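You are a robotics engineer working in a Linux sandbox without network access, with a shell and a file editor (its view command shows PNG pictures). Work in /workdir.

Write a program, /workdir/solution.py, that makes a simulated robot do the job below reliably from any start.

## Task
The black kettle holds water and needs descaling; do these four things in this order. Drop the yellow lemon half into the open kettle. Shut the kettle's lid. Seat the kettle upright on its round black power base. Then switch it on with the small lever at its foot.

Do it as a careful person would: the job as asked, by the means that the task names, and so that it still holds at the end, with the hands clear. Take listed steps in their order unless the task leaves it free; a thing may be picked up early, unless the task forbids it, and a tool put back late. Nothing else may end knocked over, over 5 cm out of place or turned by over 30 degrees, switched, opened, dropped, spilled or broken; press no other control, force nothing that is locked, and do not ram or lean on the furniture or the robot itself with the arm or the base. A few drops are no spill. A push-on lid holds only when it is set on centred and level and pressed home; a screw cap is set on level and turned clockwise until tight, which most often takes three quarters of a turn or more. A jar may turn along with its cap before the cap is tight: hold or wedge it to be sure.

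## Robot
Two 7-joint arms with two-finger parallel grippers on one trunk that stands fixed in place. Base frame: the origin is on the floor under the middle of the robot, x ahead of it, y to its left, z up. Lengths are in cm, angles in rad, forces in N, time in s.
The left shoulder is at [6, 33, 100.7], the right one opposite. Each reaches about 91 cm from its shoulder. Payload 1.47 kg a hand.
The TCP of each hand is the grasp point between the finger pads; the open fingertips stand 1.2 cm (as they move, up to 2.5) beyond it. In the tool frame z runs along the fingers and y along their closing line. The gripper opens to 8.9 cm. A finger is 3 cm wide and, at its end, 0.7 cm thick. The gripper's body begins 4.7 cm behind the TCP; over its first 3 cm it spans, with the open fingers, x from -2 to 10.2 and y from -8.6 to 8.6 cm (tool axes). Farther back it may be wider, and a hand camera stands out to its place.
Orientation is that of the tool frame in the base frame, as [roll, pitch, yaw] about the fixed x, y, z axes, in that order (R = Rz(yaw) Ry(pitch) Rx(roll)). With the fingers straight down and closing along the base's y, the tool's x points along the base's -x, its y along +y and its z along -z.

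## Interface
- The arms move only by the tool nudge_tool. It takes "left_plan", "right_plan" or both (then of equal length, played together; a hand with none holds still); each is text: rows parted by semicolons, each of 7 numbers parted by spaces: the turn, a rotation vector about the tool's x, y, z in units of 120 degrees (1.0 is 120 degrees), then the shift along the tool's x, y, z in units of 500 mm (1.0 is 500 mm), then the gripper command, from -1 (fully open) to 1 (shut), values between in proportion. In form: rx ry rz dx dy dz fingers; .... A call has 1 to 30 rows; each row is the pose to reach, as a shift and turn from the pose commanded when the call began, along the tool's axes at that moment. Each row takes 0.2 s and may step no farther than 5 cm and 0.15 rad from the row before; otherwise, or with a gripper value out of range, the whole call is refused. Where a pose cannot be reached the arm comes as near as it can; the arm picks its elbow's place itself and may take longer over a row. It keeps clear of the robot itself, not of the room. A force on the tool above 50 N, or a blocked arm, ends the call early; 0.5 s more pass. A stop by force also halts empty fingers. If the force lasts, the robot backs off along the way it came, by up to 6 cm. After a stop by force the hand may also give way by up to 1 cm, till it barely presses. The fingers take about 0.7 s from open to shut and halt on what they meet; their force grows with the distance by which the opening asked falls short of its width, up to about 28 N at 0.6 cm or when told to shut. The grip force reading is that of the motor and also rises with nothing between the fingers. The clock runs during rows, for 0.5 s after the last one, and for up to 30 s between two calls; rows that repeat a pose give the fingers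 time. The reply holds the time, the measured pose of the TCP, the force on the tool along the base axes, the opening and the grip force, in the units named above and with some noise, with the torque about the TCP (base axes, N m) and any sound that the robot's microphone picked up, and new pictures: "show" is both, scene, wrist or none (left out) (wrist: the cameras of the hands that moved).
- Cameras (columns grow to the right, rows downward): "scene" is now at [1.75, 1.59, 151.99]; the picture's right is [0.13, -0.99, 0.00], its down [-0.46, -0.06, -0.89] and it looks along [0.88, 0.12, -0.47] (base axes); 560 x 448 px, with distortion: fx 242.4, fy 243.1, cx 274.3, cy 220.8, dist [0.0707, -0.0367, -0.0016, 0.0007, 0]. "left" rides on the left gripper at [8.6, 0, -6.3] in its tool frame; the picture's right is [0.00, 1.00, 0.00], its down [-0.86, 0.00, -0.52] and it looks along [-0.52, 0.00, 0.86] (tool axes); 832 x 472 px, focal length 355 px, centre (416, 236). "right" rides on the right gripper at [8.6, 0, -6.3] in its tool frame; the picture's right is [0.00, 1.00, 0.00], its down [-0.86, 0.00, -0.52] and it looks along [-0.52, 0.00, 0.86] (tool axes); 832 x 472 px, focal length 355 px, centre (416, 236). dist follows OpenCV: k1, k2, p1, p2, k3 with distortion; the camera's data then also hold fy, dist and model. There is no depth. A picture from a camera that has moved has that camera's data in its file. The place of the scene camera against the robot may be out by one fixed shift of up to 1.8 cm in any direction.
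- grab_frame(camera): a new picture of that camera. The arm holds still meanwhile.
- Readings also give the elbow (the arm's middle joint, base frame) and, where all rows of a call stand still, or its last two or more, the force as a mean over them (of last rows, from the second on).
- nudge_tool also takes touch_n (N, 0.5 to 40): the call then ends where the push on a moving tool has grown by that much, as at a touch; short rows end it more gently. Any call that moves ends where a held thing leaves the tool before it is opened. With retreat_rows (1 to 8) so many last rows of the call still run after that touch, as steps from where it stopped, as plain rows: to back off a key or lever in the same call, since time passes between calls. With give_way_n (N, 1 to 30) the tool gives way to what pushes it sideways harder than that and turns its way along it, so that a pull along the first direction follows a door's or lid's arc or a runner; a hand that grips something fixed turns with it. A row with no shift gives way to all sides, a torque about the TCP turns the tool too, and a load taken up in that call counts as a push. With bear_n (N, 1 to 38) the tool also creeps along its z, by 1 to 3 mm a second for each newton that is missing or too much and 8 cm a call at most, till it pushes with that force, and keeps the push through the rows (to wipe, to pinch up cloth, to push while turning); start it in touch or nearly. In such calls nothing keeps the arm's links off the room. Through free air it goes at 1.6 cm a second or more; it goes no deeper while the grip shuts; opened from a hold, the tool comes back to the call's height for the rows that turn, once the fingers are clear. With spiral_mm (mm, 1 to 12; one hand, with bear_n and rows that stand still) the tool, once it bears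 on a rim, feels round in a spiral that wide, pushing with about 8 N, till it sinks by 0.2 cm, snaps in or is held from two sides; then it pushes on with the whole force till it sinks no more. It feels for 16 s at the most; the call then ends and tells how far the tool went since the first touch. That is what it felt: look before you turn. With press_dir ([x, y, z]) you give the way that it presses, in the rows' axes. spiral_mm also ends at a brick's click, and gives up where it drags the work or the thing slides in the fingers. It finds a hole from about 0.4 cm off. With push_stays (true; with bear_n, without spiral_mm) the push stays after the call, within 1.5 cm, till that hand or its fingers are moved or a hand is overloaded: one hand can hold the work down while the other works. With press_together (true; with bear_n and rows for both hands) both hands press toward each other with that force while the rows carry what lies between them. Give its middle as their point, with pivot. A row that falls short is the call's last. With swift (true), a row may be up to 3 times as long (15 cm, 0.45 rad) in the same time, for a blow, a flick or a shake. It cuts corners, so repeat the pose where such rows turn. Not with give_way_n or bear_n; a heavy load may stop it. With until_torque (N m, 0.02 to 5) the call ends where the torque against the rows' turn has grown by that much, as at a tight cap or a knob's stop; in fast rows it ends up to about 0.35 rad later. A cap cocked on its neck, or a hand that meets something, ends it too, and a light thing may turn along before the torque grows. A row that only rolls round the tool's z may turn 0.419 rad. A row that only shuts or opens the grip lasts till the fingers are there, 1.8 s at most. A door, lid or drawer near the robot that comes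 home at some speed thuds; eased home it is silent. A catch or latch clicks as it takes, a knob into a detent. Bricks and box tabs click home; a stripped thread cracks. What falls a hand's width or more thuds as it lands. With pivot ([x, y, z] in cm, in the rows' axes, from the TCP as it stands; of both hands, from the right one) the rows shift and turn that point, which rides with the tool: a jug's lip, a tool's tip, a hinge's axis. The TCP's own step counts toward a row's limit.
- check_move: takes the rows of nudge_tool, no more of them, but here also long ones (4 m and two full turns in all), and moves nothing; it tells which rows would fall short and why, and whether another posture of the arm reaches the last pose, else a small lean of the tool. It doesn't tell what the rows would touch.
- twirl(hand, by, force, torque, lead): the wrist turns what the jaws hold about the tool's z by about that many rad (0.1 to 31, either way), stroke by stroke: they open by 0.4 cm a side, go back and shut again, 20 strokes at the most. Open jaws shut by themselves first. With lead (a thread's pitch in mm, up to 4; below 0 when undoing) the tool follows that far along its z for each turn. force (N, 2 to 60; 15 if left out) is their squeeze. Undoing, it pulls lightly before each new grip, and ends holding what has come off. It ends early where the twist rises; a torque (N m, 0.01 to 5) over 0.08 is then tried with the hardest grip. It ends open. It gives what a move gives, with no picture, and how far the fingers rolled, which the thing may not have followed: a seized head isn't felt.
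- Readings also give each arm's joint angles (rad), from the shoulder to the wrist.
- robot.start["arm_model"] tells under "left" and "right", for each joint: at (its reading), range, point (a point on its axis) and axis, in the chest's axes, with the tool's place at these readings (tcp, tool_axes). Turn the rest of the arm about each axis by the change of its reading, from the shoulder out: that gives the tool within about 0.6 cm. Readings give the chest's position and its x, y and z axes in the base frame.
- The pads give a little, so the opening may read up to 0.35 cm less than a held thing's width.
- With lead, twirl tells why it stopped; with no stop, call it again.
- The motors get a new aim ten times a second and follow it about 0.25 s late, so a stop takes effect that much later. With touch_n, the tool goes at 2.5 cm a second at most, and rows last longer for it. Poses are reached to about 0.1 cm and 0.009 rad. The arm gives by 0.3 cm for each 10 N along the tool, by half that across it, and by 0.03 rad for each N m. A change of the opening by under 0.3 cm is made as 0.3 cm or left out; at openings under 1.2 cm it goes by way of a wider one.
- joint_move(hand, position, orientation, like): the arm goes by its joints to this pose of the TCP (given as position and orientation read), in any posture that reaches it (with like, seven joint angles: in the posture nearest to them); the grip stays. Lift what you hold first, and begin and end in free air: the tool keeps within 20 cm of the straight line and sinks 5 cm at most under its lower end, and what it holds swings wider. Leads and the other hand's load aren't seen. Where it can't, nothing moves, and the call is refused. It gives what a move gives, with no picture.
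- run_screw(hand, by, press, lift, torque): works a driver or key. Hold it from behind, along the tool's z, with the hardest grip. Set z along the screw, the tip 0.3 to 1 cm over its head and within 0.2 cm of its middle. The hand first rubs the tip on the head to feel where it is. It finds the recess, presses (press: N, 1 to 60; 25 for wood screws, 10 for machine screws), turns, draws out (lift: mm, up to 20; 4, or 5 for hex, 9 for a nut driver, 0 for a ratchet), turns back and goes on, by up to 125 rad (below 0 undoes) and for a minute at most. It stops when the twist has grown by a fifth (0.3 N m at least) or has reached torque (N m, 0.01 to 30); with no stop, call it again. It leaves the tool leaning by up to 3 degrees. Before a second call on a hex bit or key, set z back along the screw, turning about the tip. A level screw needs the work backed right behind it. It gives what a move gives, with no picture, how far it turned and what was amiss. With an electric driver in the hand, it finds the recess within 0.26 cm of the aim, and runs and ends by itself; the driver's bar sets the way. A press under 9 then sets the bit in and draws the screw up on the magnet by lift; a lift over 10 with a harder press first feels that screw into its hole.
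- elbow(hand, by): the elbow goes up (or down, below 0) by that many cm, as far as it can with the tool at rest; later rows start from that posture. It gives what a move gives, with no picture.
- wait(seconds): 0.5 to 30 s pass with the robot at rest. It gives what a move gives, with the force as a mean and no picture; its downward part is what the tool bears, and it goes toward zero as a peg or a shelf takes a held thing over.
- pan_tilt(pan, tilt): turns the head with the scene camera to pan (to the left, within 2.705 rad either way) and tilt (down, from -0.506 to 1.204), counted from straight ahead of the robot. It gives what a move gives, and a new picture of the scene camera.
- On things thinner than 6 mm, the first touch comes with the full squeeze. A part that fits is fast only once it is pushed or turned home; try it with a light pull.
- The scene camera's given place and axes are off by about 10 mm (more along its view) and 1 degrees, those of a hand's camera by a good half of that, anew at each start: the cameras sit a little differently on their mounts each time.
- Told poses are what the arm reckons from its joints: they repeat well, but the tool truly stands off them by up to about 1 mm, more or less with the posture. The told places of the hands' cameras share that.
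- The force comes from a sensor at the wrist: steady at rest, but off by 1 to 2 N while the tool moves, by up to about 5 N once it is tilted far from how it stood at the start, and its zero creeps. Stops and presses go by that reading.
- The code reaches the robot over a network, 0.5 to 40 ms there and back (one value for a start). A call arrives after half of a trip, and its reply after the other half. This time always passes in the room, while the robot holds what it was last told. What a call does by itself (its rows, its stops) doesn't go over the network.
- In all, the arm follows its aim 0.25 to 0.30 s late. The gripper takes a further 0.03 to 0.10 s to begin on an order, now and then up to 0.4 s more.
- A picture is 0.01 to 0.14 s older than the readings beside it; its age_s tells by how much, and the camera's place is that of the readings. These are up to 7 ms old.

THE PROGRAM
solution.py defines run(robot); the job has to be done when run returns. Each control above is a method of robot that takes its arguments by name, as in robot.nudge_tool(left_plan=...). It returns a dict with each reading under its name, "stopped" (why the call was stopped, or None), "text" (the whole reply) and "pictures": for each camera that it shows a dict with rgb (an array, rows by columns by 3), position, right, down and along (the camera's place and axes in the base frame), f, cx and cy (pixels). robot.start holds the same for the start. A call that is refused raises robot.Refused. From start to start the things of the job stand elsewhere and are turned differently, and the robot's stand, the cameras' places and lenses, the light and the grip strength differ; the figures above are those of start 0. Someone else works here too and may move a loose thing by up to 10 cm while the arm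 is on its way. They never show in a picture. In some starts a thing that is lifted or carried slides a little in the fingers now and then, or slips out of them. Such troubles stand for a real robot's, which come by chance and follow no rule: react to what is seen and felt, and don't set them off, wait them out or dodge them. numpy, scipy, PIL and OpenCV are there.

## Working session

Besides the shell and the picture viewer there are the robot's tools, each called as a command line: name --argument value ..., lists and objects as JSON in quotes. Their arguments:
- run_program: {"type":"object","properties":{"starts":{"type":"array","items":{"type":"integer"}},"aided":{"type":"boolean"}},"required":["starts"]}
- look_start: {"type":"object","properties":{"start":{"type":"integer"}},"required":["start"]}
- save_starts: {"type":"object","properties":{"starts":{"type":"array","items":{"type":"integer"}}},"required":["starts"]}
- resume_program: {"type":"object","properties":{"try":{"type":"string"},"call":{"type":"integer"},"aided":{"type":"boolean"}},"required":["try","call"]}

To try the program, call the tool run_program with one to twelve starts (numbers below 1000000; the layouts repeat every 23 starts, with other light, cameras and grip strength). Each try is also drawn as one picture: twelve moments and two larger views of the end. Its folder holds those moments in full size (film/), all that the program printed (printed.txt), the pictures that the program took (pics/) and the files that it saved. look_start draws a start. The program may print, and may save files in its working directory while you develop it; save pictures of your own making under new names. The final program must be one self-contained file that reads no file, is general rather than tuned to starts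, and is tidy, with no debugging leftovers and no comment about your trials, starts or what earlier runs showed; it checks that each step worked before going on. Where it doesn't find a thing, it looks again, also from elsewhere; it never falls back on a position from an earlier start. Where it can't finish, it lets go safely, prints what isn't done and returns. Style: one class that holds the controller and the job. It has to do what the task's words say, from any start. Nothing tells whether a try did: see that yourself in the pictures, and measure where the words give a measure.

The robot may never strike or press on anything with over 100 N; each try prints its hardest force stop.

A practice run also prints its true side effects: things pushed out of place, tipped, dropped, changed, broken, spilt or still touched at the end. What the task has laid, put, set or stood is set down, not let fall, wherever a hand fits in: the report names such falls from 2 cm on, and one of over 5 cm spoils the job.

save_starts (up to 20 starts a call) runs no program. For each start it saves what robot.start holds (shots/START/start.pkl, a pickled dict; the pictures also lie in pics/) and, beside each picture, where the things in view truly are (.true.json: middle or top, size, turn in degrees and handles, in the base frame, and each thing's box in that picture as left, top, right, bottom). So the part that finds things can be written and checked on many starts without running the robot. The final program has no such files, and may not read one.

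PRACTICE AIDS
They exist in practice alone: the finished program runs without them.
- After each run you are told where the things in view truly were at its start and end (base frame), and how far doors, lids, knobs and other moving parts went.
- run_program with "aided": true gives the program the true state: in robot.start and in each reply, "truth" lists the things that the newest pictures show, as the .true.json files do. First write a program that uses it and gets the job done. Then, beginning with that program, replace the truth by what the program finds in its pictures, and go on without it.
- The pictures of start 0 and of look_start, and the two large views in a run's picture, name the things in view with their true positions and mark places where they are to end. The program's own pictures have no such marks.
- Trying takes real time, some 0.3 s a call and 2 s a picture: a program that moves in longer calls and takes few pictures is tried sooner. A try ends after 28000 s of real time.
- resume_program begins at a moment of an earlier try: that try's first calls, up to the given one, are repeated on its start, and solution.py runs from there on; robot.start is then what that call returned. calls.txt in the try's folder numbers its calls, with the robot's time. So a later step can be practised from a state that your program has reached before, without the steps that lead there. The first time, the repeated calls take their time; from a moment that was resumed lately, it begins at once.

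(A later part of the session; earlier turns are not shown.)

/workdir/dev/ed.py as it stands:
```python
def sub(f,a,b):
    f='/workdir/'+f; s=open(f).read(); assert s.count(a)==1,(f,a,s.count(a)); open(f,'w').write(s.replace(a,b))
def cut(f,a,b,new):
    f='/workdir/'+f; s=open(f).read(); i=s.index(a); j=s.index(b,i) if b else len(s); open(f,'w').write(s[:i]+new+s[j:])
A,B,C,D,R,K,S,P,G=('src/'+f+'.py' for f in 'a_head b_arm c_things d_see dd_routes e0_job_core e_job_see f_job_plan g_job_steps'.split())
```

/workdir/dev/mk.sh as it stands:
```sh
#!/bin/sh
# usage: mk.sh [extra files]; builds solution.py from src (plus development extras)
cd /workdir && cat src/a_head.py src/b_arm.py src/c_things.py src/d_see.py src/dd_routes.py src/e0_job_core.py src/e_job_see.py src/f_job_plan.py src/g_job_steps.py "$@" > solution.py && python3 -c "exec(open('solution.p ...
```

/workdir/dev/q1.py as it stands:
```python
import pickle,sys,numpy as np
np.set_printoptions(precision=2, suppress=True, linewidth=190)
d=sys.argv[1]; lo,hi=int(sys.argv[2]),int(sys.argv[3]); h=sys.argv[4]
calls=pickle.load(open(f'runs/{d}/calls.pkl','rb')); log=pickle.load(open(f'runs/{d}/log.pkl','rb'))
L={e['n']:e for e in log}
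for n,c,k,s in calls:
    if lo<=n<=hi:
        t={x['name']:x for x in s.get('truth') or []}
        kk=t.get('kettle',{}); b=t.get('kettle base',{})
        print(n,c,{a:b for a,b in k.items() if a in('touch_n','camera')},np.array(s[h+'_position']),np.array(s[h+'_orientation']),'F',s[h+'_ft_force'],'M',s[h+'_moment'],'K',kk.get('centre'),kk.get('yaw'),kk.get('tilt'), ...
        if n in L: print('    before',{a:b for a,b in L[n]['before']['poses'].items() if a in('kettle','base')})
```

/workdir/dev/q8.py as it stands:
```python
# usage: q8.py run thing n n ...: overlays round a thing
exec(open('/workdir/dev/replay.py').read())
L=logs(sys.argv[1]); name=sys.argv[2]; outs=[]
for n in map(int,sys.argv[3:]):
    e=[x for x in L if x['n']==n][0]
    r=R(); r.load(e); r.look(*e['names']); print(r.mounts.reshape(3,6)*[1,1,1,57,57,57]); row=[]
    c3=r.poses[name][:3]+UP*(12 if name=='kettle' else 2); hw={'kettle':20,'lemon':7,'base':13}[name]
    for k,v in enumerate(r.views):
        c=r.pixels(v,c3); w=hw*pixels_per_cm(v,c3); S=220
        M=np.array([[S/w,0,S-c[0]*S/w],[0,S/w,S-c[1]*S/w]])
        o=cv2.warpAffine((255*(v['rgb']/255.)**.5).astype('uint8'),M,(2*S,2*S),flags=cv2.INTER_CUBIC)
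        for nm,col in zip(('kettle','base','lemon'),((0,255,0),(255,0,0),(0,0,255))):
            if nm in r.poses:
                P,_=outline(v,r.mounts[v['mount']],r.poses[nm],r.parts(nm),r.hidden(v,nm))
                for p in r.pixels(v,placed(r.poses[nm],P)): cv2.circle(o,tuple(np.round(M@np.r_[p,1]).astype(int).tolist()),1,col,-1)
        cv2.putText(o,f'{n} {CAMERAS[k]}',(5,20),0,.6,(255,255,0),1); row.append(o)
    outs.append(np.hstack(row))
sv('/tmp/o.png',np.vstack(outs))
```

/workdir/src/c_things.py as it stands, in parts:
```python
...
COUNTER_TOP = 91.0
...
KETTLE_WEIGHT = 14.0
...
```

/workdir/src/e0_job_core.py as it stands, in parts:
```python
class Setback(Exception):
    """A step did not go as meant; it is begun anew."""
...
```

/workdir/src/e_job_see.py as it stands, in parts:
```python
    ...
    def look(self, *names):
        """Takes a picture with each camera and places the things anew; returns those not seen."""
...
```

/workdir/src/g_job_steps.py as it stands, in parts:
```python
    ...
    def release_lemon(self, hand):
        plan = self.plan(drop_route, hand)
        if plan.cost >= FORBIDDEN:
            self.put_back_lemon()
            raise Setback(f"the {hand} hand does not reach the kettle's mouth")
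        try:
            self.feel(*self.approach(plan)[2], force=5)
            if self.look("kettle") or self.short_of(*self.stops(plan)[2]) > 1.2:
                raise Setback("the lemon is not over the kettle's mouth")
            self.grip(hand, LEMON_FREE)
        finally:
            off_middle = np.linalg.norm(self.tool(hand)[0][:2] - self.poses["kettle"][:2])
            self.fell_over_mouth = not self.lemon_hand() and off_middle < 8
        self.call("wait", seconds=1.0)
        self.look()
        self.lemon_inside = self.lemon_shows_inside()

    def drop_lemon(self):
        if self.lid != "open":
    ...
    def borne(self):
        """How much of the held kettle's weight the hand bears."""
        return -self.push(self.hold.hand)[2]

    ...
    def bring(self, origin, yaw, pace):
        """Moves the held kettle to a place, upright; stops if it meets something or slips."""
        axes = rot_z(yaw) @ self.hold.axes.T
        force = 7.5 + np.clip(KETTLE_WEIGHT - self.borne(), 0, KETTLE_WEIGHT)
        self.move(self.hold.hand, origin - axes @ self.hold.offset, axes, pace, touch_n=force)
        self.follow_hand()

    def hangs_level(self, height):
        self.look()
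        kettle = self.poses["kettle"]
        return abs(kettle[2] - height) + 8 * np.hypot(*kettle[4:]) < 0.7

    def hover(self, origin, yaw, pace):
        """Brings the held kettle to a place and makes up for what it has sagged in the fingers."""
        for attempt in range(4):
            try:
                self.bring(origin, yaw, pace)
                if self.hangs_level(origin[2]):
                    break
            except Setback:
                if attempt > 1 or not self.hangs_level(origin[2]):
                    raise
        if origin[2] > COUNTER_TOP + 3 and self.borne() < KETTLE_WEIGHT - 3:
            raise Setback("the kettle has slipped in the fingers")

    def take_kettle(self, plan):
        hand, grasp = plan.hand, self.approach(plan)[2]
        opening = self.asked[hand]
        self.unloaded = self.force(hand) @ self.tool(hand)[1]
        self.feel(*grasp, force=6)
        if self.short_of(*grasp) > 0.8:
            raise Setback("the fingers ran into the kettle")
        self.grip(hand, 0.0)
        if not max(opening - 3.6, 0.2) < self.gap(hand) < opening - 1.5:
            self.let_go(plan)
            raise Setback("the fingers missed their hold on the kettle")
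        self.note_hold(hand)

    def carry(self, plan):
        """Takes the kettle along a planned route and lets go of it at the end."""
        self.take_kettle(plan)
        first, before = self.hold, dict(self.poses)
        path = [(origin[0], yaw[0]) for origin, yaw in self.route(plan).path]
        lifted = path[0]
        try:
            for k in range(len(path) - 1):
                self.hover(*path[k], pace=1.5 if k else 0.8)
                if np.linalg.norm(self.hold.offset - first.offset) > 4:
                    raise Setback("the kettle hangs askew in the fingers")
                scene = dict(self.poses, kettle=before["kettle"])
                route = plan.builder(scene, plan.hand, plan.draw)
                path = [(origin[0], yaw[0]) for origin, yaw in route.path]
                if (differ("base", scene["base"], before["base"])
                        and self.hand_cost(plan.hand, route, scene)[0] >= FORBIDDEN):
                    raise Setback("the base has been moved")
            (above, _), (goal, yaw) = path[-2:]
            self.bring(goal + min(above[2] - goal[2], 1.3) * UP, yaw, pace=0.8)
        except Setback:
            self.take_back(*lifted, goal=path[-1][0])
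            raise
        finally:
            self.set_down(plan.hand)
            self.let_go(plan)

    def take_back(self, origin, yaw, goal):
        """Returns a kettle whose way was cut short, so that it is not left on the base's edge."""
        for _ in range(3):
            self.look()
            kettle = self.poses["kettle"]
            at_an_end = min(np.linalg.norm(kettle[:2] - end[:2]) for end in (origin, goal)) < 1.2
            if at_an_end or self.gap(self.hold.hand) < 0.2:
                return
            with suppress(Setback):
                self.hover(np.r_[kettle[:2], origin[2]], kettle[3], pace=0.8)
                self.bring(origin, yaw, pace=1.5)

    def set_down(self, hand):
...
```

```bash
cd /workdir && python3 dev/q22.py 034 | cut -c1-110; cut -c1-60,100-175 runs/034_start122/trace.txt | grep -v "lid 0\|heard" | sed -n 12,90p
```

```text
034/102 L10 135 direct zb -0.14 -> z 0.7 t1 off 1.3 basemoved 0.0 F 6.7 0.0 0.0 0.0
034/102 L10 203 plough -1.20 zb 0.06 -> z 0.0 t0 off 0.6 basemoved 0.0 F 1.8 0.0 0.0 0.0
034/118 L3 127 direct zb -1.40 -> z -1.6 t0 off 35.1 basemoved 0.0 F 1.9 0.0 0.0 0.0
034/118 L3 187 direct zb 0.03 -> z 0.0 t0 off 0.1 basemoved 0.0 F 1.1 0.0 0.0 0.0
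034/122 L7 270 direct zb -1.50 -> z -1.6 t0 off 24.0 basemoved 0.0 F 4.8 0.0 0.0 0.0
034/122 L7 335 direct zb 0.04 -> z 0.0 t0 off 0.1 basemoved 0.0 F 1.7 0.0 0.0 0.0
034/125 L10 132 direct zb 0.14 -> z 0.6 t2 off 1.2 basemoved 0.0 F 6.5 0.0 0.0 0.0
034/125 L10 197 plough -1.19 zb 0.16 -> z 0.0 t0 off 0.5 basemoved 0.0 F 0.7 0.0 0.0 0.0
034/148 L10 135 direct zb -0.07 -> z 0.7 t1 off 1.3 basemoved 0.0 F 6.8 0.0 0.0 0.0
034/148 L10 201 plough -1.18 zb 0.18 -> z 0.0 t0 off 0.6 basemoved 0.0 F 1.9 0.0 0.0 0.0
034/171 L10 132 direct zb -0.15 -> z 0.7 t0 off 1.5 basemoved 0.0 F 7.0 0.0 0.0 0.0
034/171 L10 199 plough -1.21 zb 0.38 -> z 0.0 t0 off 0.5 basemoved 0.0 F 2.3 0.0 0.0 0.0
034/194 L10 89 direct zb 0.34 -> z 0.7 t5 off 1.0 basemoved 0.0 F 6.9 0.0 0.0 0.0
034/194 L10 147 plough -1.17 zb 0.01 -> z 0.0 t0 off 0.5 basemoved 0.0 F 1.5 0.0 0.0 0.0
034/55 L9 83 direct zb 0.03 -> z 0.0 t0 off 0.3 basemoved 0.0 F 3.2 0.0 0.0 0.0
 50    60 inside True
 61    72 look  K88(0.0 0.1 z0.0 y-0 t0.0/0) B89(0.0 0.1)
>>>>>>>>> Next: shut the lid.
 61    72 == approach shift_routerim_hold() right 15.3 [0.  
 69    89 look  K81(0.2 0.1 z0.0 y0 t0.0/0) B89(0.2 -0.0)
 73    91 look  K81(0.1 0.1 z-0.0 y-0 t0.0/0) B84(0.1 0.0)
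 75    97 grip 0.0 1.04 [0.9, -2.5, 0.5] [0.55, 0.22, -0.05]
 81   101 look  K76(-0.1 0.4 z0.1 y-0 t1.5/1) B81(0.2 -0.0)
 82   104 STOP stopped in row 7 (right hand): the force on t; the  [0.2, -0.9, -1.1] [0.7, 0.1, -12.3]
 85   104 look  K75(-0.6 0.3 z0.5 y1 t2.6/2) B82(0.1 -0.0)
 88   104 look  K75(-0.6 0.3 z0.4 y0 t2.6/2) B81(0.1 -0.0)
 92   108 look  K78(-0.1 0.2 z0.2 y0 t1.4/2) B82(0.1 -0.1)
 96   111 look  K76(-0.4 0.3 z0.3 y1 t2.0/2) B81(0.2 -0.0)
 97   115 STOP stopped in row 12 (right hand): the force on d; the [0.1, -1.2, -1.2] [-0.1, -0.2, -8.0]
103   120 look  K80(0.1 -0.0 z0.0 y1 t0.0/0) B82(0.2 0.0)
>>>>>>>>> Setback: stopped in row 7 (right hand): the force sked; the commanded pose now lies on the row's line, as far along as the too
116   136 look  K89(0.1 0.1 z0.0 y1 t0.0/0) B90(0.1 0.0)
>>>>>>>>> Next: shut the lid.
116   136 == approach shift_routerim_hold() right 19.8 [0.58
124   151 look  K85(0.1 -0.0 z0.0 y1 t0.0/0) B80(0.1 -0.0)
128   154 look  K84(0.1 -0.1 z0.0 y1 t0.0/0) B78(0.1 0.0)
130   160 grip 0.0 1.11 [-0.7, 2.2, -0.3] [-0.42, -0.04, 0.0
135   162 look  K82(-0.2 0.1 z0.2 y1 t0.4/0) B83(0.2 0.1)
140   167 look  K79(-0.4 0.0 z0.3 y1 t2.1/3) B84(0.2 0.0)
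144   169 look  K84(-0.1 -0.9 z0.1 y1 t4.7/5) B82(0.2 0.0)
148   172 look  K78(-0.3 -0.3 z0.3 y1 t3.3/5) B85(0.1 -0.0)
149   175 STOP stopped in row 8 (right hand): the force on t; the  [-0.2, 0.0, -1.6] [-0.2, -0.3, -10.8]
152   175 look  K82(-0.4 -0.5 z0.2 y0 t3.3/3) B84(0.2 0.0)
155   175 look  K84(-0.3 -0.4 z0.3 y0 t2.9/3) B84(0.2 0.0)
159   178 look  K82(-0.0 -0.8 z0.0 y-0 t4.2/5) B84(0.2 0.0)
163   180 look  K82(-0.1 -0.9 z-0.0 y1 t4.5/5) B85(0.2 0.0)
167   183 look  K63(-0.4 -0.5 z0.2 y4 t2.9/5) B84(0.1 0.0)
171   187 look  K60/31(-0.2 -0.7 z0.3 y3 t3.8/7) B83(0.1 -0.
175   192 look  K84(-0.0 -0.8 z0.2 y1 t4.4/5) B79(0.1 0.0)
179   195 look  K85(0.2 -0.8 z0.0 y0 t4.2/4) B78(0.1 0.0)
180   197 STOP stopped in row 5 (right hand): the held thingow the [-0.2, -1.0, -1.7] [0.5, -0.6, 0.5]
183   197 look  K83(0.0 -0.2 z0.1 y-0 t0.3/0) B79(0.1 0.0)
187   200 look  K82(0.0 -0.2 z0.0 y0 t0.0/0) B78(0.1 0.0)
>>>>>>>>> Setback: stopped in row 8 (right hand): the force sked; the commanded pose now lies on the row's line, as far along as the too
199   221 look  K88(0.0 -0.0 z0.0 y-0 t0.0/0) B90(0.1 0.0)
>>>>>>>>> Next: shut the lid.
199   221 == approach shift_routerim_hold() right 14.5 [0.9 
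208   238 look  K83(0.1 -0.2 z0.0 y0 t0.0/0) B81(0.2 -0.1)
212   240 look  K82(0.1 -0.2 z0.0 y0 t0.0/0) B78(0.2 -0.1)
214   246 grip 0.0 0.96 [-0.2, 1.4, -0.3] [-0.45, 0.26, 0.15
220   252 look  K82(-0.4 -0.6 z0.2 y1 t3.8/4) B78(0.1 0.0)
225   256 look  K81(-0.1 -0.3 z0.2 y-0 t1.4/2) B79(0.1 0.0)
230   268 look  K73(0.2 -0.1 z0.2 y-1 t1.8/3) B87(0.2 -0.1)
232   273 STOP stopped in row 10 (right hand): the force on d; the [0.1, -0.5, -1.6] [-0.1, 0.4, -11.8]
239   279 look  K80(0.2 0.0 z-0.0 y0 t0.0/0) B85(0.1 -0.2)
251   295 look  K82(0.1 0.0 z0.0 y0 t0.0/0) B81(0.2 0.0)
>>>>>>>>> Next: shut the lid.
251   295 == approach lid_route left 0.5 [0.37 0.31 0.49 0.3
257   302 look  K83(0.1 0.1 z-0.0 y-0 t0.0/0) B88(0.2 -0.1)
261   305 look  K82(0.1 0.1 z-0.0 y-0 t0.0/0) B87(0.2 -0.2)
270   317 look  K83(0.0 0.0 z0.0 y-0 t0.0/0) B82(0.2 0.0)
>>>>>>>>> Next: seat the kettle on its base.
270   317 == approach seat_route(None,) left 1.0 [0.25 0.75 
281   331 look  K74(0.1 0.3 z0.0 y-0 t0.0/0) B81(0.4 0.4)
285   334 look  K79(0.1 0.2 z-0.0 y-0 t0.0/0) B81(0.3 0.3)
287   339 grip 0.0 4.74 [2.2, 2.0, 0.0] [1.09, 0.43, -0.02]
292   344 look  K80(0.2 -0.2 z0.2 y-1 t2.1/3) B53/53(0.3 0.3
296   346 look  K78(0.1 0.1 z0.1 y-0 t0.5/1) B50/51(0.3 0.3)
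297   350 STOP stopped in row 4 (left hand): the force on th the c [1.3, -0.4, -13.9] [0.6, -0.6, 0.0]
300   350 look  K82(0.1 -0.1 z0.1 y-0 t1.3/1) B51/52(0.3 0.3
303   350 look  K82(0.1 0.0 z0.1 y0 t1.0/1) B53/54(0.3 0.3)
307   353 look  K80(0.1 0.1 z0.1 y0 t0.4/0) B52/51(0.3 0.3)
311   356 look  K80(0.1 0.2 z0.1 y-0 t0.4/1) B53/54(0.3 0.3)
312   363 STOP stopped in row 29 (left hand): the force on t; the  [1.4, 0.0, -10.9] [0.6, -0.5, 0.1]
319   369 look  K74(0.0 0.1 z-0.0 y-1 t0.0/0) B81(0.2 0.2)
>>>>>>>>> Setback: stopped in row 4 (left hand): the force oked; the commanded pose now lies on the row's line, as far along as the tool
335   390 look  K80(-0.1 0.1 z0.0 y-1 t0.0/0) B82(0.2 0.1)
>>>>>>>>> Next: seat the kettle on its base.
335   390 == approach seat_route(None,) right 1.0 [0.12 0.51
345   403 look  K73(-0.1 0.2 z0.0 y-1 t0.0/0) B83(0.2 0.2)
349   406 look  K70(-0.1 0.2 z-0.0 y-0 t0.0/0) B84(0.1 0.2)
351   411 grip 0.0 4.74 [-0.4, 1.8, -0.3] [1.13, 0.34, 0.07]
356   416 look  K63(0.5 0.1 z0.2 y0 t1.6/2) B84(0.1 0.1)
360   420 look  K61(0.2 0.1 z0.1 y-0 t0.9/1) B85(0.1 0.2)
```

```bash
cd /workdir && grep -B8 -A6 "STOP.*row 4 " runs/034_start118/trace.txt | sed -e 's/the force on the tool changed by as much as was asked; the//' | cut -c1-150
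```

```text
>>>>>>>>> Next: seat the kettle on its base.
127   172 == approach seat_route(None,) left 0.7 [0.89 0.4  0.47 0.56 0.6  0.25]
137   184 look  K84(0.0 -0.0 z0.0 y0 t0.0/0) B76(0.2 0.0)
141   186 look  K82(0.0 0.0 z0.0 y-0 t0.0/0) B80(0.3 0.0)
143   192 grip 0.0 4.8 [2.9, 0.0, 1.5] [-0.03, 1.38, -0.79]
148   197 look  K85(0.1 -0.1 z0.2 y0 t1.2/1) B80(0.3 0.0)
149   199 STOP stopped in row 5 (left hand):  c [5.4, 0.3, -12.0] [-0.7, 0.1, -0.9]
152   199 look  K84(0.4 -0.1 z0.2 y-0 t2.1/3) B75(0.2 0.0)
153   202 STOP stopped in row 4 (left hand):  c [5.8, 0.9, -12.8] [-0.6, 0.4, -0.9]
156   202 look  K85(0.4 -0.0 z0.3 y-0 t3.0/3) B71(0.2 0.1)
159   202 look  K83(0.5 0.1 z0.2 y-0 t3.2/3) B71(0.2 0.1)
163   204 look  K82(-0.1 0.0 z0.1 y1 t0.3/0) B68(0.2 0.1)
167   208 look  K85(-0.0 -0.0 z0.1 y0 t0.1/0) B77(0.2 0.0)
168   215 STOP stopped in row 30 (left hand):   [4.3, -0.6, -4.7] [-0.5, 0.3, -1.0]
174   220 look  K78(0.0 0.0 z0.0 y1 t0.0/0) B80(0.2 0.0)
```

```bash
cd /workdir && python3 dev/q1.py 034_start118 143 168 left | cut -c1-190 | grep -v "grab_frame {'camera': '\(scene\|left\)\|before"; python3 dev/q8.py 034_start118 kettle 148 156 >/dev/null
```

```text
143 nudge_tool {} [ 46.22  -8.76 102.83] [-1.91 -0.98 -2.64] F [2.9, 0.0, 1.5] M [-0.03, 1.38, -0.79] K [55.0, -6.2, 100.9] -166.0 1 B [87.7, 13.5, 92.7]
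144 nudge_tool {'touch_n': np.float64(20.99030165834339)} [ 46.25  -8.81 107.19] [-1.91 -0.95 -2.64] F [5.1, 0.6, -12.5] M [-0.18, 1.75, -0.79] K [55.2, -6.3, 105.5] -167.0 3 B [87.7, 13.5, 
145 nudge_tool {'touch_n': np.float64(20.99030165834339)} [ 46.14  -8.78 106.94] [-1.91 -0.98 -2.64] F [5.1, 0.2, -12.4] M [-0.15, 1.74, -0.81] K [55.0, -6.4, 105.0] -167.0 1 B [87.7, 13.5, 
148 grab_frame {'camera': 'right'} [ 46.14  -8.78 106.94] [-1.91 -0.98 -2.64] F [5.1, 0.2, -12.4] M [-0.15, 1.74, -0.81] K [55.1, -6.3, 105.0] -167.0 1 B [87.7, 13.5, 92.7]
149 nudge_tool {'touch_n': np.float64(7.5)} [ 48.97  -7.26 106.82] [-1.92 -0.99 -2.61] F [5.4, 0.3, -12.0] M [-0.16, 1.73, -0.82] K [57.8, -4.5, 104.5] -165.0 2 B [87.7, 13.5, 92.7]
152 grab_frame {'camera': 'right'} [ 48.97  -7.26 106.82] [-1.92 -0.99 -2.61] F [5.4, 0.3, -12.0] M [-0.16, 1.73, -0.82] K [57.9, -4.5, 104.6] -165.0 3 B [87.7, 13.5, 92.7]
153 nudge_tool {'touch_n': np.float64(7.5242386539324375)} [ 51.8   -5.89 106.96] [-1.91 -0.99 -2.58] F [5.8, 0.9, -12.8] M [-0.36, 1.67, -0.87] K [60.6, -2.8, 104.4] -163.0 3 B [87.7, 13.5,
156 grab_frame {'camera': 'right'} [ 51.8   -5.89 106.96] [-1.91 -0.99 -2.58] F [5.8, 0.9, -12.8] M [-0.36, 1.67, -0.87] K [60.6, -2.8, 104.4] -163.0 3 B [87.7, 13.5, 92.1]
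159 grab_frame {'camera': 'right'} [ 51.8   -5.89 106.96] [-1.91 -0.99 -2.58] F [5.8, 0.9, -12.8] M [-0.36, 1.67, -0.87] K [60.5, -2.9, 104.4] -163.0 3 B [87.7, 13.5, 92.1]
160 nudge_tool {'touch_n': np.float64(7.5)} [ 52.42  -5.83 108.16] [-1.95 -1.04 -2.54] F [5.0, 0.4, -12.5] M [-0.24, 1.68, -0.77] K [61.1, -2.9, 105.1] -164.0 0 B [87.7, 13.5, 92.1]
163 grab_frame {'camera': 'right'} [ 52.42  -5.83 108.16] [-1.95 -1.04 -2.54] F [5.0, 0.4, -12.5] M [-0.24, 1.68, -0.77] K [61.1, -2.9, 105.1] -164.0 0 B [87.7, 13.5, 92.1]
164 nudge_tool {'touch_n': np.float64(7.5)} [ 46.56  -8.43 108.  ] [-1.96 -1.04 -2.6 ] F [5.3, 0.2, -12.3] M [-0.08, 1.72, -0.82] K [55.3, -6.2, 104.9] -168.0 0 B [87.7, 13.5, 92.7]
167 grab_frame {'camera': 'right'} [ 46.56  -8.43 108.  ] [-1.96 -1.04 -2.6 ] F [5.3, 0.2, -12.3] M [-0.08, 1.72, -0.82] K [55.3, -6.2, 104.9] -168.0 0 B [87.7, 13.5, 92.7]
168 nudge_tool {'touch_n': np.float64(9.962910668326638)} [ 46.3   -8.44 103.81] [-1.95 -1.02 -2.61] F [4.3, -0.6, -4.7] M [0.05, 1.51, -0.8] K [55.2, -6.1, 100.9] -168.0 1 B [87.7, 13.5, 92
```

View /tmp/o.png

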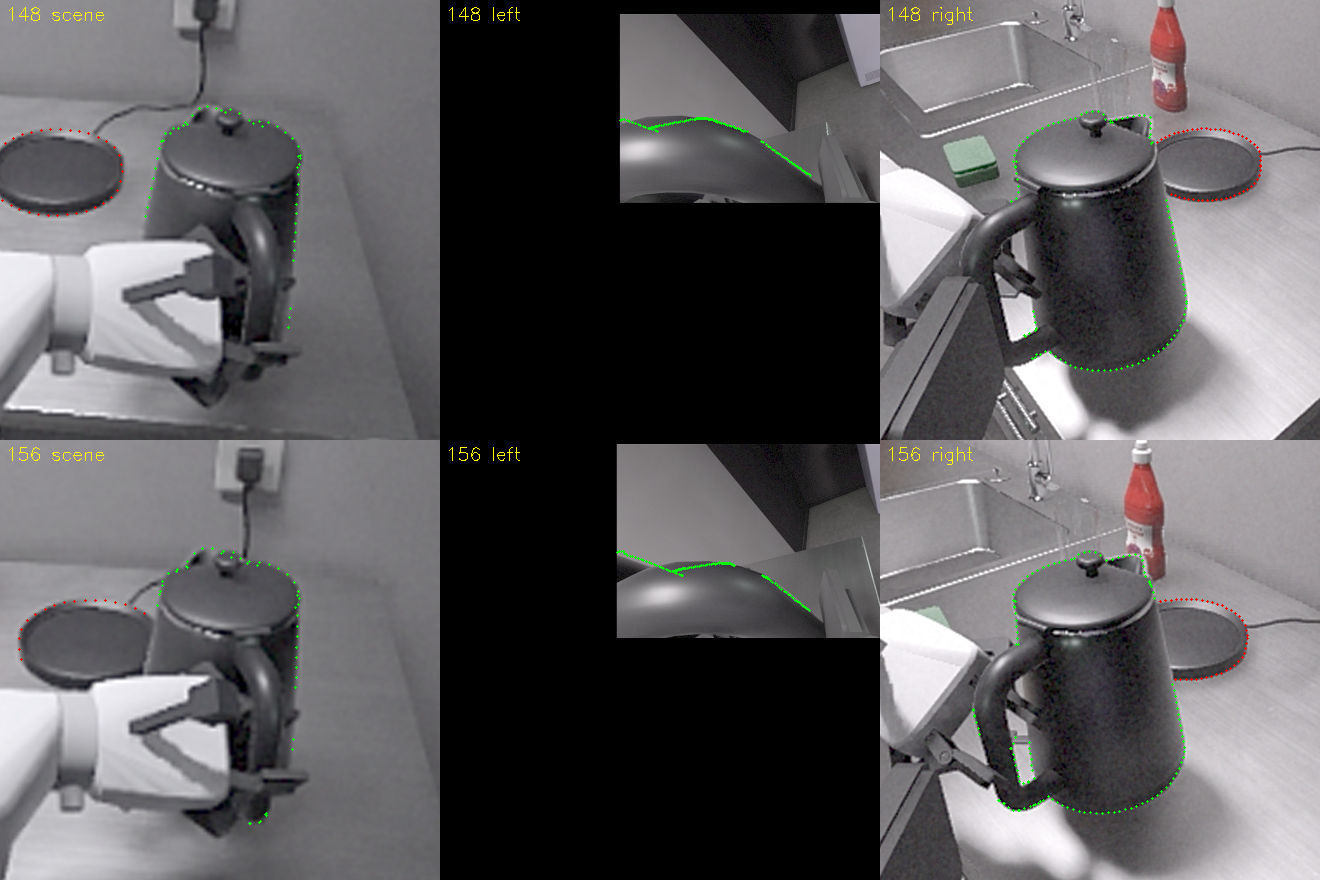

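```bash
cd /workdir && cat > /tmp/e.py <<'EOF'
exec(open('/workdir/dev/ed.py').read())
cut(G,"    def hangs_level(self","    def take_kettle(self",'''    def hover(self, origin, yaw, pace):
        """Brings the held kettle to a place; what it sags or slides is made up for first."""
        for attempt in range(6):
            kettle = self.poses["kettle"]
            try:
                self.bring(np.r_[kettle[:2], origin[2]], kettle[3], pace=0.8)
                self.bring(origin, yaw, pace)
            except Setback:
                self.look()
                if attempt > 3 or self.borne() < KETTLE_WEIGHT / 2:
                    raise
                continue
            self.look()
            kettle = self.poses["kettle"]
            if abs(kettle[2] - origin[2]) + 8 * np.hypot(*kettle[4:]) < 0.7 or attempt > 1:
                break
        if origin[2] > COUNTER_TOP + 3 and self.borne() < KETTLE_WEIGHT - 3:
            raise Setback("the kettle has slipped in the fingers")

''')
sub(G,'''        for _ in range(3):
            self.look()
            kettle = self.poses["kettle"]
            at_an_end''','''        self.look()
        for _ in range(3):
            kettle = self.poses["kettle"]
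            at_an_end''')
sub(G,'''                self.hover(np.r_[kettle[:2], origin[2]], kettle[3], pace=0.8)
                self.bring(origin, yaw, pace=1.5)
''','''                self.hover(np.r_[kettle[:2], origin[2]], kettle[3], pace=0.8)
                self.hover(origin, yaw, pace=1.5)
''')
sub(G,"self.hover(*path[k], pace=1.5 if k else 0.8)","self.hover(*path[k], pace=1.5)")
EOF
python3 /tmp/e.py; sed -n '/def bring/,/def rearrange/p' src/g_job_steps.py
```

```text
    def bring(self, origin, yaw, pace):
        """Moves the held kettle to a place, upright; stops if it meets something or slips."""
        axes = rot_z(yaw) @ self.hold.axes.T
        force = 7.5 + np.clip(KETTLE_WEIGHT - self.borne(), 0, KETTLE_WEIGHT)
        self.move(self.hold.hand, origin - axes @ self.hold.offset, axes, pace, touch_n=force)
        self.follow_hand()

    def hover(self, origin, yaw, pace):
        """Brings the held kettle to a place; what it sags or slides is made up for first."""
        for attempt in range(6):
            kettle = self.poses["kettle"]
            try:
                self.bring(np.r_[kettle[:2], origin[2]], kettle[3], pace=0.8)
                self.bring(origin, yaw, pace)
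            except Setback:
                self.look()
                if attempt > 3 or self.borne() < KETTLE_WEIGHT / 2:
                    raise
                continue
            self.look()
            kettle = self.poses["kettle"]
            if abs(kettle[2] - origin[2]) + 8 * np.hypot(*kettle[4:]) < 0.7 or attempt > 1:
                break
        if origin[2] > COUNTER_TOP + 3 and self.borne() < KETTLE_WEIGHT - 3:
            raise Setback("the kettle has slipped in the fingers")

    def take_kettle(self, plan):
        hand, grasp = plan.hand, self.approach(plan)[2]
        opening = self.asked[hand]
        self.unloaded = self.force(hand) @ self.tool(hand)[1]
        self.feel(*grasp, force=6)
        if self.short_of(*grasp) > 0.8:
            raise Setback("the fingers ran into the kettle")
        self.grip(hand, 0.0)
        if not max(opening - 3.6, 0.2) < self.gap(hand) < opening - 1.5:
            self.let_go(plan)
            raise Setback("the fingers missed their hold on the kettle")
        self.note_hold(hand)

    def carry(self, plan):
        """Takes the kettle along a planned route and lets go of it at the end."""
        self.take_kettle(plan)
        first, before = self.hold, dict(self.poses)
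        path = [(origin[0], yaw[0]) for origin, yaw in self.route(plan).path]
        lifted = path[0]
        try:
            for k in range(len(path) - 1):
                self.hover(*path[k], pace=1.5)
                if np.linalg.norm(self.hold.offset - first.offset) > 4:
                    raise Setback("the kettle hangs askew in the fingers")
                scene = dict(self.poses, kettle=before["kettle"])
                route = plan.builder(scene, plan.hand, plan.draw)
                path = [(origin[0], yaw[0]) for origin, yaw in route.path]
                if (differ("base", scene["base"], before["base"])
                        and self.hand_cost(plan.hand, route, scene)[0] >= FORBIDDEN):
                    raise Setback("the base has been moved")
            (above, _), (goal, yaw) = path[-2:]
            self.bring(goal + min(above[2] - goal[2], 1.3) * UP, yaw, pace=0.8)
        except Setback:
            self.take_back(*lifted, goal=path[-1][0])
            raise
        finally:
            self.set_down(plan.hand)
            self.let_go(plan)

    def take_back(self, origin, yaw, goal):
        """Returns a kettle whose way was cut short, so that it is not left on the base's edge."""
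        self.look()
        for _ in range(3):
            kettle = self.poses["kettle"]
            at_an_end = min(np.linalg.norm(kettle[:2] - end[:2]) for end in (origin, goal)) < 1.2
            if at_an_end or self.gap(self.hold.hand) < 0.2:
                return
            with suppress(Setback):
                self.hover(np.r_[kettle[:2], origin[2]], kettle[3], pace=0.8)
                self.hover(origin, yaw, pace=1.5)

    def set_down(self, hand):
        """Lowers the held kettle until the hand no longer bears it."""
        point, axes = self.tool(hand)
        if self.borne() > 6:
            self.feel(hand, point - 5 * UP, axes, force=self.borne() - 4, pace=0.15)
        self.give_way(hand)
        self.follow_hand()
        self.hold = None

    def let_go(self, plan):
        """Opens the fingers and draws them off the kettle without taking it along."""
        hand, gap = plan.hand, self.route(plan).stops[2].gap
        for opening in (gap, gap, OPEN, OPEN):
            self.grip(hand, opening)
            self.look()
            gate, entry, grasp = self.stops(plan)[:3]
            self.way_out = [entry, gate]
            self.feel(*grasp, force=4)
            self.give_way(hand)
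            if not self.feel(*entry, force=4) and np.linalg.norm(self.push(hand)) < 3.5:
                return

    def rearrange(self):
```

```bash
cd /workdir && dev/mk.sh dev/debug.py dev/faults.py
```

```text
1593 solution.py
```

run_program --starts '[122,118,47,102,75,50]' --aided true

```text
start 122: the program ran to its end; ended at 348 s after 283 calls; force stops 0; side effects: none; picture: runs/035_start122/film.png
truly, at the start (base frame, cm): lemon half middle [79.1, 23.7, 93.0], turned 87.0 degrees; kettle middle [80.9, -17.7, 100.8], turned 8.0 degrees; kettle lid middle [83.0, -17.3, 116.6], turned to 81.8 degrees (shut 0.0, open 82.0); kettle base top [70.1, 5.5, 92.7], turned 166.0 degrees; kettle switch middle [84.6, -26.9, 93.2], turned to 0.0 degrees (shut 0.0, open 14.0)
truly, at the end (base frame, cm): kettle middle [69.2, 8.9, 102.4], turned 137.0 degrees; kettle lid middle [71.2, 6.9, 112.5], turned to -0.0 degrees (shut 0.0, open 82.0); kettle switch middle [74.0, 17.4, 93.8], turned to 14.0 degrees (shut 0.0, open 14.0); sponge middle [59.8, 38.0, 92.6]
truly, parts that move: kettle lid turns from 0 (shut) to 82 (open) degrees: 81.8 at the start, -0 to 81.9 on the way, -0 at the end; kettle switch turns from 0 (shut) to 14 (open) degrees: 0 at the start, 0 to 14 on the way, 14 at the end; top sink unit drawer slides from 0 (shut) to 475 (open) mm: 0 at the start, 0 to 0 on the way, 0 at the end; second sink unit drawer slides from 0 (shut) to 475 (open) mm: 0 at the start, 0 to 0 on the way, 0 at the end
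Setback: stopped in row 4 (right hand): the force on the tool changed by as much as was asked; the commanded pose now lies on the row's line, as far along as the tool got.
Done.

start 118: the program ran to its end; ended at 289 s after 233 calls; force stops 0; side effects: none; picture: runs/035_start118/film.png
truly, at the start (base frame, cm): lemon half middle [57.0, 22.1, 93.0], turned 32.0 degrees; kettle middle [60.7, 3.6, 100.8], turned 82.0 degrees; kettle lid middle [60.9, 5.7, 116.6], turned to 81.8 degrees (shut 0.0, open 82.0); kettle base top [87.7, 13.5, 92.7], turned 173.0 degrees; kettle switch middle [70.6, 4.6, 93.2], turned to 0.0 degrees (shut 0.0, open 14.0)
truly, at the end (base frame, cm): kettle middle [85.2, 12.0, 102.4], turned -150.0 degrees; kettle lid middle [87.6, 13.4, 112.5], turned to -0.0 degrees (shut 0.0, open 82.0); kettle switch middle [78.4, 19.1, 93.9], turned to 14.0 degrees (shut 0.0, open 14.0); sponge middle [59.8, 38.0, 92.6]
truly, parts that move: kettle lid turns from 0 (shut) to 82 (open) degrees: 81.8 at the start, -0 to 82 on the way, -0 at the end; kettle switch turns from 0 (shut) to 14 (open) degrees: 0 at the start, 0 to 14 on the way, 14 at the end; top sink unit drawer slides from 0 (shut) to 475 (open) mm: 0 at the start, 0 to 0 on the way, 0 at the end; second sink unit drawer slides from 0 (shut) to 475 (open) mm: 0 at the start, 0 to 0 on the way, 0 at the end
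Done.

start 47: the program ran to its end; ended at 273 s after 230 calls; force stops 0; side effects: none; picture: runs/035_start47/film.png
truly, at the start (base frame, cm): lemon half middle [88.7, 30.8, 93.0], turned -8.0 degrees; kettle middle [49.2, 14.5, 100.8], turned -116.0 degrees; kettle lid middle [48.3, 12.5, 116.6], turned to 81.8 degrees (shut 0.0, open 82.0); kettle base top [79.3, -13.0, 92.7], turned -170.0 degrees; kettle switch middle [39.4, 16.6, 93.2], turned to 0.0 degrees (shut 0.0, open 14.0)
truly, at the end (base frame, cm): kettle middle [77.2, -15.4, 102.4], turned -132.0 degrees; kettle lid middle [79.2, -13.3, 112.5], turned to -0.0 degrees (shut 0.0, open 82.0); kettle switch middle [68.6, -10.7, 93.9], turned to 14.0 degrees (shut 0.0, open 14.0); kettle base plug middle [80.2, -24.0, 108.0], turned -135.0 degrees
truly, parts that move: kettle lid turns from 0 (shut) to 82 (open) degrees: 81.8 at the start, -0 to 81.8 on the way, -0 at the end; kettle switch turns from 0 (shut) to 14 (open) degrees: 0 at the start, 0 to 14 on the way, 14 at the end; top sink unit drawer slides from 0 (shut) to 475 (open) mm: 0 at the start, 0 to 0 on the way, 0 at the end; second sink unit drawer slides from 0 (shut) to 475 (open) mm: 0 at the start, 0 to 0 on the way, 0 at the end; tap lever turns from 0 (shut) to 40 (open) degrees: -0 at the start, -0 to -0 on the way, -0 at the end
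Setback: stopped in row 7 (right hand): the force on the tool changed by as much as was asked; the commanded pose now lies on the row's line, as far along as the tool got.
Done.

start 102: the program ran to its end; ended at 719 s after 592 calls; force stops 0; side effects: none; picture: runs/035_start102/film.png
truly, at the start (base frame, cm): lemon half middle [93.7, 21.4, 93.0], turned -3.0 degrees; kettle middle [64.5, 8.5, 100.8], turned -137.0 degrees; kettle lid middle [63.0, 7.0, 116.6], turned to 81.8 degrees (shut 0.0, open 82.0); kettle base top [90.2, -20.8, 92.7], turned 60.0 degrees; kettle switch middle [56.2, 13.9, 93.2], turned to 0.0 degrees (shut 0.0, open 14.0)
truly, at the end (base frame, cm): kettle middle [65.6, -13.9, 100.8], turned -107.0 degrees; kettle lid middle [66.5, -11.3, 110.9], turned to -0.0 degrees (shut 0.0, open 82.0); kettle base top [89.9, -24.5, 92.7], turned 81.0 degrees; kettle switch middle [55.7, -13.4, 93.2], turned to 0.0 degrees (shut 0.0, open 14.0)
truly, parts that move: kettle lid turns from 0 (shut) to 82 (open) degrees: 81.8 at the start, -0 to 82 on the way, -0 at the end; kettle switch turns from 0 (shut) to 14 (open) degrees: 0 at the start, 0 to 0 on the way, 0 at the end; top sink unit drawer slides from 0 (shut) to 475 (open) mm: 0 at the start, 0 to 0 on the way, 0 at the end; second sink unit drawer slides from 0 (shut) to 475 (open) mm: 0 at the start, 0 to 0 on the way, 0 at the end
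Setback: the right arm finds no way.
Setback: stopped in row 4 (right hand): the force on the tool changed by as much as was asked; the commanded pose now lies on the row's line, as far along as the tool got.
Setback: no place for the kettle helps the hands.
Setback: no place for the kettle helps the hands.
Setback: no place for the kettle helps the hands.
Setback: no place for the kettle helps the hands.
Setback: no place for the kettle helps the hands.
Setback: no place for the kettle helps the hands.
Setback: no place for the kettle helps the hands.
Setback: no place for the kettle helps the hands.

start 75: the program ran to its end; ended at 286 s after 237 calls; force stops 0; side effects: none; picture: runs/035_start75/film.png
truly, at the start (base frame, cm): lemon half middle [58.8, 35.2, 93.0], turned 110.0 degrees; kettle middle [52.8, 8.5, 100.8], turned -5.0 degrees; kettle lid middle [55.0, 8.4, 116.6], turned to 81.8 degrees (shut 0.0, open 82.0); kettle base top [73.3, -16.6, 92.7], turned 98.0 degrees; kettle switch middle [54.3, -1.3, 93.2], turned to 0.0 degrees (shut 0.0, open 14.0)
truly, at the end (base frame, cm): kettle middle [71.2, -19.0, 102.4], turned -134.0 degrees; kettle lid middle [73.2, -17.0, 112.5], turned to -0.0 degrees (shut 0.0, open 82.0); kettle switch middle [62.7, -14.0, 93.9], turned to 14.0 degrees (shut 0.0, open 14.0); kettle base plug middle [80.3, -24.0, 108.0], turned -135.0 degrees; kettle base cord middle [73.2, -29.4, 97.5]
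truly, parts that move: kettle lid turns from 0 (shut) to 82 (open) degrees: 81.8 at the start, -0 to 81.8 on the way, -0 at the end; kettle switch turns from 0 (shut) to 14 (open) degrees: 0 at the start, 0 to 14 on the way, 14 at the end; top sink unit drawer slides from 0 (shut) to 475 (open) mm: 0 at the start, 0 to 0 on the way, 0 at the end; second sink unit drawer slides from 0 (shut) to 475 (open) mm: 0 at the start, 0 to 0 on the way, 0 at the end
Setback: the kettle has slipped in the fingers.
Setback: the kettle is lost from sight.
Done.

start 50: the program ran to its end; ended at 225 s after 168 calls; force stops 0; side effects: none; picture: runs/035_start50/film.png
truly, at the start (base frame, cm): lemon half middle [73.2, 9.8, 93.0], turned 54.0 degrees; kettle middle [64.0, -13.4, 100.8], turned -130.0 degrees; kettle lid middle [62.6, -15.1, 116.6], turned to 81.8 degrees (shut 0.0, open 82.0); kettle base top [94.5, 19.7, 92.7], turned -174.0 degrees; kettle switch middle [55.0, -9.1, 93.2], turned to 0.0 degrees (shut 0.0, open 14.0)
truly, at the end (base frame, cm): kettle middle [92.5, 17.9, 102.4], turned -135.0 degrees; kettle lid middle [94.5, 19.8, 112.5], turned to -0.0 degrees (shut 0.0, open 82.0); kettle switch middle [84.1, 23.0, 93.8], turned to 14.0 degrees (shut 0.0, open 14.0); sponge middle [59.8, 38.0, 92.6]
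truly, parts that move: kettle lid turns from 0 (shut) to 82 (open) degrees: 81.8 at the start, -0 to 81.8 on the way, -0 at the end; kettle switch turns from 0 (shut) to 14 (open) degrees: 0 at the start, 0 to 14 on the way, 14 at the end; top sink unit drawer slides from 0 (shut) to 475 (open) mm: 0 at the start, 0 to 0 on the way, 0 at the end; second sink unit drawer slides from 0 (shut) to 475 (open) mm: 0 at the start, 0 to 0 on the way, 0 at the end; third sink unit drawer slides from 0 (shut) to 475 (open) mm: 0 at the start, 0 to 0 on the way, 0 at the end; tap lever turns from 0 (shut) to 40 (open) degrees: -0 at the start, -0 to -0 on the way, -0 at the end; tap spout turns from 0 (shut) to 60 (open) degrees: 0 at the start, 0 to 0 on the way, 0 at the end
Done.
```

```bash
cd /workdir && sed -e 's/the force on the tool changed by as much as was asked; the//' runs/035_start102/trace.txt | cut -c1-150 | grep -v "lid 0\|heard" | sed -n 1,75p
```

```text
 12    11 look  K86/45(0.4 0.3 z-0.0 y0 t0.0/0) B82/26(0.4 0.1) C52[37.09 -1.56 91.   -0.79] K86(0.4 0.2 z0.0 y-0 t0.0/0) B81(0.3 0.1) C53/53[37.21 -1
>>>>>>>>> Next: drop the lemon into the kettle.
 12    11 == approach shift_routehandle_hold() left 1.7 [0.52 0.57 0.1  0.67 0.31 0.25]
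 23    33 look  K88(0.1 0.0 z-0.0 y1 t0.0/0) B81(0.4 -0.1) L51/52T0/0(0.4 0.6)
 27    36 look  K85(0.0 -0.0 z-0.0 y-0 t0.0/0) B81(0.2 -0.1) L51/53T0/0(0.2 0.6)
 30    43 grip 0.0 4.75 [-2.0, -1.8, 0.2] [-0.68, 0.92, 0.06]
 36    48 look  K81(0.0 0.0 z0.1 y-0 t0.9/1) B82(0.3 -0.1) L52/53T0/0(0.3 0.6)
 41    57 look  K84(-0.0 0.0 z0.1 y0 t0.6/1) B79(0.3 0.0) L75T0/0(0.5 0.6)
 43    62 STOP stopped in row 11 (left hand):   [0.0, -0.5, -9.7] [0.0, 0.4, 0.0]
 49    66 look  K85(0.0 -0.1 z-0.0 y0 t0.0/0) B78(0.3 0.1) L73T0/0(0.5 0.6)
 64    87 look  K85(0.1 -0.1 z-0.0 y-0 t0.0/0) B81(0.2 -0.1) L74T0/0(0.2 0.4)
>>>>>>>>> Next: drop the lemon into the kettle.
 64    87 == approach take_route left 4.4 [0.61 0.22 0.57 0.71 0.16 0.84]
 73    97 look  K82(0.0 -0.0 z-0.0 y-0 t0.0/0) B80(0.2 0.0) L78T0/0(-0.0 0.1)
 77   100 look  K82(0.1 -0.1 z0.0 y-0 t0.0/0) B81(0.2 -0.0) L67/65T0/0(-0.1 0.1)
 80   107 grip 3.7 5.4 [0.1, -0.1, 1.3] [-0.09, 0.11, -0.04]
 82   111 == approach drop_route left 0.5 [0.4  0.41 0.72 0.01 0.62 0.  ]
 89   117 look  K83(0.1 -0.0 z-0.0 y-0 t0.0/0) B81(0.1 -0.1)
 93   119 look  K83(0.1 -0.0 z-0.0 y-0 t0.0/0) B81(0.2 -0.0)
 97   123 look  K81(0.1 0.0 z-0.0 y-0 t0.0/0) B87(0.2 -0.0)
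102   126 look  K81(0.1 0.0 z-0.0 y-0 t0.0/0) B87(0.2 -0.0)
102   126 inside True
111   135 look  K84(0.1 -0.0 z-0.0 y-0 t0.0/0) B81(0.2 -0.0)
>>>>>>>>> Next: shut the lid.
111   135 == approach lid_route right 0.5 [0.48 0.51 0.53 0.04 0.11 0.67]
119   146 look  K84(0.1 0.0 z0.0 y-0 t0.0/0) B84(0.2 0.0)
123   148 look  K85(0.1 -0.0 z0.0 y-0 t0.0/0) B83(0.1 0.1)
134   164 look  K84(0.1 0.0 z0.0 y-0 t0.0/0) B81(0.2 0.0)
>>>>>>>>> Next: seat the kettle on its base.
134   164 == approach seat_route(None,) right 1.5 [0.92 0.26 0.03 0.39 0.97 0.86]
>>>>>>>>> Setback: the right arm finds no way.
138   168 look  K84(0.1 0.0 z0.0 y-0 t0.0/0) B82(0.2 0.0)
>>>>>>>>> Next: seat the kettle on its base.
138   168 == approach seat_route(None,) right 1.5 [0.94 0.26 0.81 0.39 0.17 0.11]
151   185 look  K83(0.1 -0.0 z0.0 y-0 t0.0/0) B80(0.2 0.1)
155   188 look  K82(0.1 -0.0 z-0.0 y-0 t0.0/0) B80(0.2 0.1)
157   193 grip 0.0 4.82 [-0.1, -1.0, 0.2] [-1.16, -0.01, -0.03]
162   198 look  K75(0.1 0.1 z-0.0 y0 t0.7/1) B77(0.2 0.1)
167   209 look  K71(0.3 -0.1 z0.1 y0 t0.8/0) B75(0.0 -0.0)
168   210 #### fault [ 1.    1.    1.   -0.49 -0.49 -0.49 -0.49 -0.49  1.    1.    1.    1.  ]
169   212 STOP stopped in row 4 (right hand):   [-0.1, 0.2, 0.3] [-0.4, -0.5, -6.1]
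172   212 look  K31/50MISS B49/74(-0.0 -0.0)
175   212 look  K28/56MISS B74(-0.0 -0.0)
180   224 look  K50/50MISS B75(-0.0 -0.0)
183   224 look  K45/50MISS B73(-0.0 -0.0)
186   224 look  K48/52MISS B74(-0.0 -0.0)
187   241 STOP stopped in row 19 (right hand):  [-0.1, 0.2, 0.2] [-3.6, -1.5, -0.3]
192   244 look  K59/66(1.6 -0.6 z-0.2 y-0 t6.7/11) B42/40MISS
>>>>>>>>> Setback: stopped in row 4 (right hand):  commanded pose now lies on the row's line, as far along as the tool got.
207   268 look  K80(1.9 -0.6 z-0.0 y0 t10.6/11) B73(0.1 -0.1)
>>>>>>>>> Next: seat the kettle on its base.
207   268 == approach seat_route(np.float64(-1.2017499468510633),) right 3.1 [0.68 0.76 0.43 0.43 0.53 0.24]
219   285 look  K77(1.6 -0.7 z0.1 y-0 t10.4/11) B73(-0.1 -0.0)
223   286 look  K78(1.7 -0.8 z-0.0 y-1 t10.2/11) B73(-0.0 -0.0)
226   293 grip 0.0 4.57 [-0.7, 0.7, -4.0] [-0.95, 0.5, 0.09]
232   299 look  K64(0.6 0.5 z0.2 y-1 t2.8/4) B78(0.1 -0.1)
237   305 look  K73(0.3 0.1 z0.1 y-1 t1.1/2) BMISS
242   308 look  K75(0.1 -0.0 z0.0 y-0 t0.1/1) BMISS
246   312 look  K73(0.3 -0.2 z-0.0 y-2 t0.4/1) BMISS
250   315 look  K71(0.2 -0.1 z-0.0 y-2 t0.6/1) BMISS
252   319 STOP stopped in row 9 (right hand):   [-0.2, 0.3, 0.4] [-2.1, -0.3, -9.8]
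263   330 look  K71(0.4 0.3 z0.1 y1 t2.9/5) B80(-0.3 -3.5)
279   352 look  K80(0.1 0.8 z0.3 y0 t4.1/5) B79(-0.3 -3.5)
>>>>>>>>> Next: seat the kettle on its base.
279   352 == approach shift_routehandle_hold() right 2.3 [0.92 0.31 0.1  0.58 0.01 0.79]
290   367 look  K82(0.2 0.7 z0.3 y-0 t4.4/5) B72(-0.4 -3.5)
294   369 look  K79(0.2 0.8 z0.3 y-0 t4.5/5) B66/28(-0.4 -3.5)
296   376 grip 0.0 4.61 [0.3, 1.5, -5.1] [-1.17, 0.67, 0.0]
301   379 look  K76(0.4 0.1 z0.1 y-1 t2.3/3) BMISS
306   390 look  K79(0.1 0.1 z0.0 y0 t1.1/1) B75(-0.1 -0.0)
308   396 STOP stopped in row 13 (right hand):  [-0.5, 0.3, 0.6] [0.7, 0.2, -8.5]
316   403 look  K81(0.1 -0.0 z-0.0 y0 t0.0/0) B74(-0.1 -0.0)
331   424 look  K84(0.0 0.1 z0.0 y-0 t0.0/0) B76(0.0 -0.1)
>>>>>>>>> Next: seat the kettle on its base.
331   424 == approach shift_routehandle_hold() right 0.9 [1.   0.88 0.83 0.51 0.59 0.46]
```

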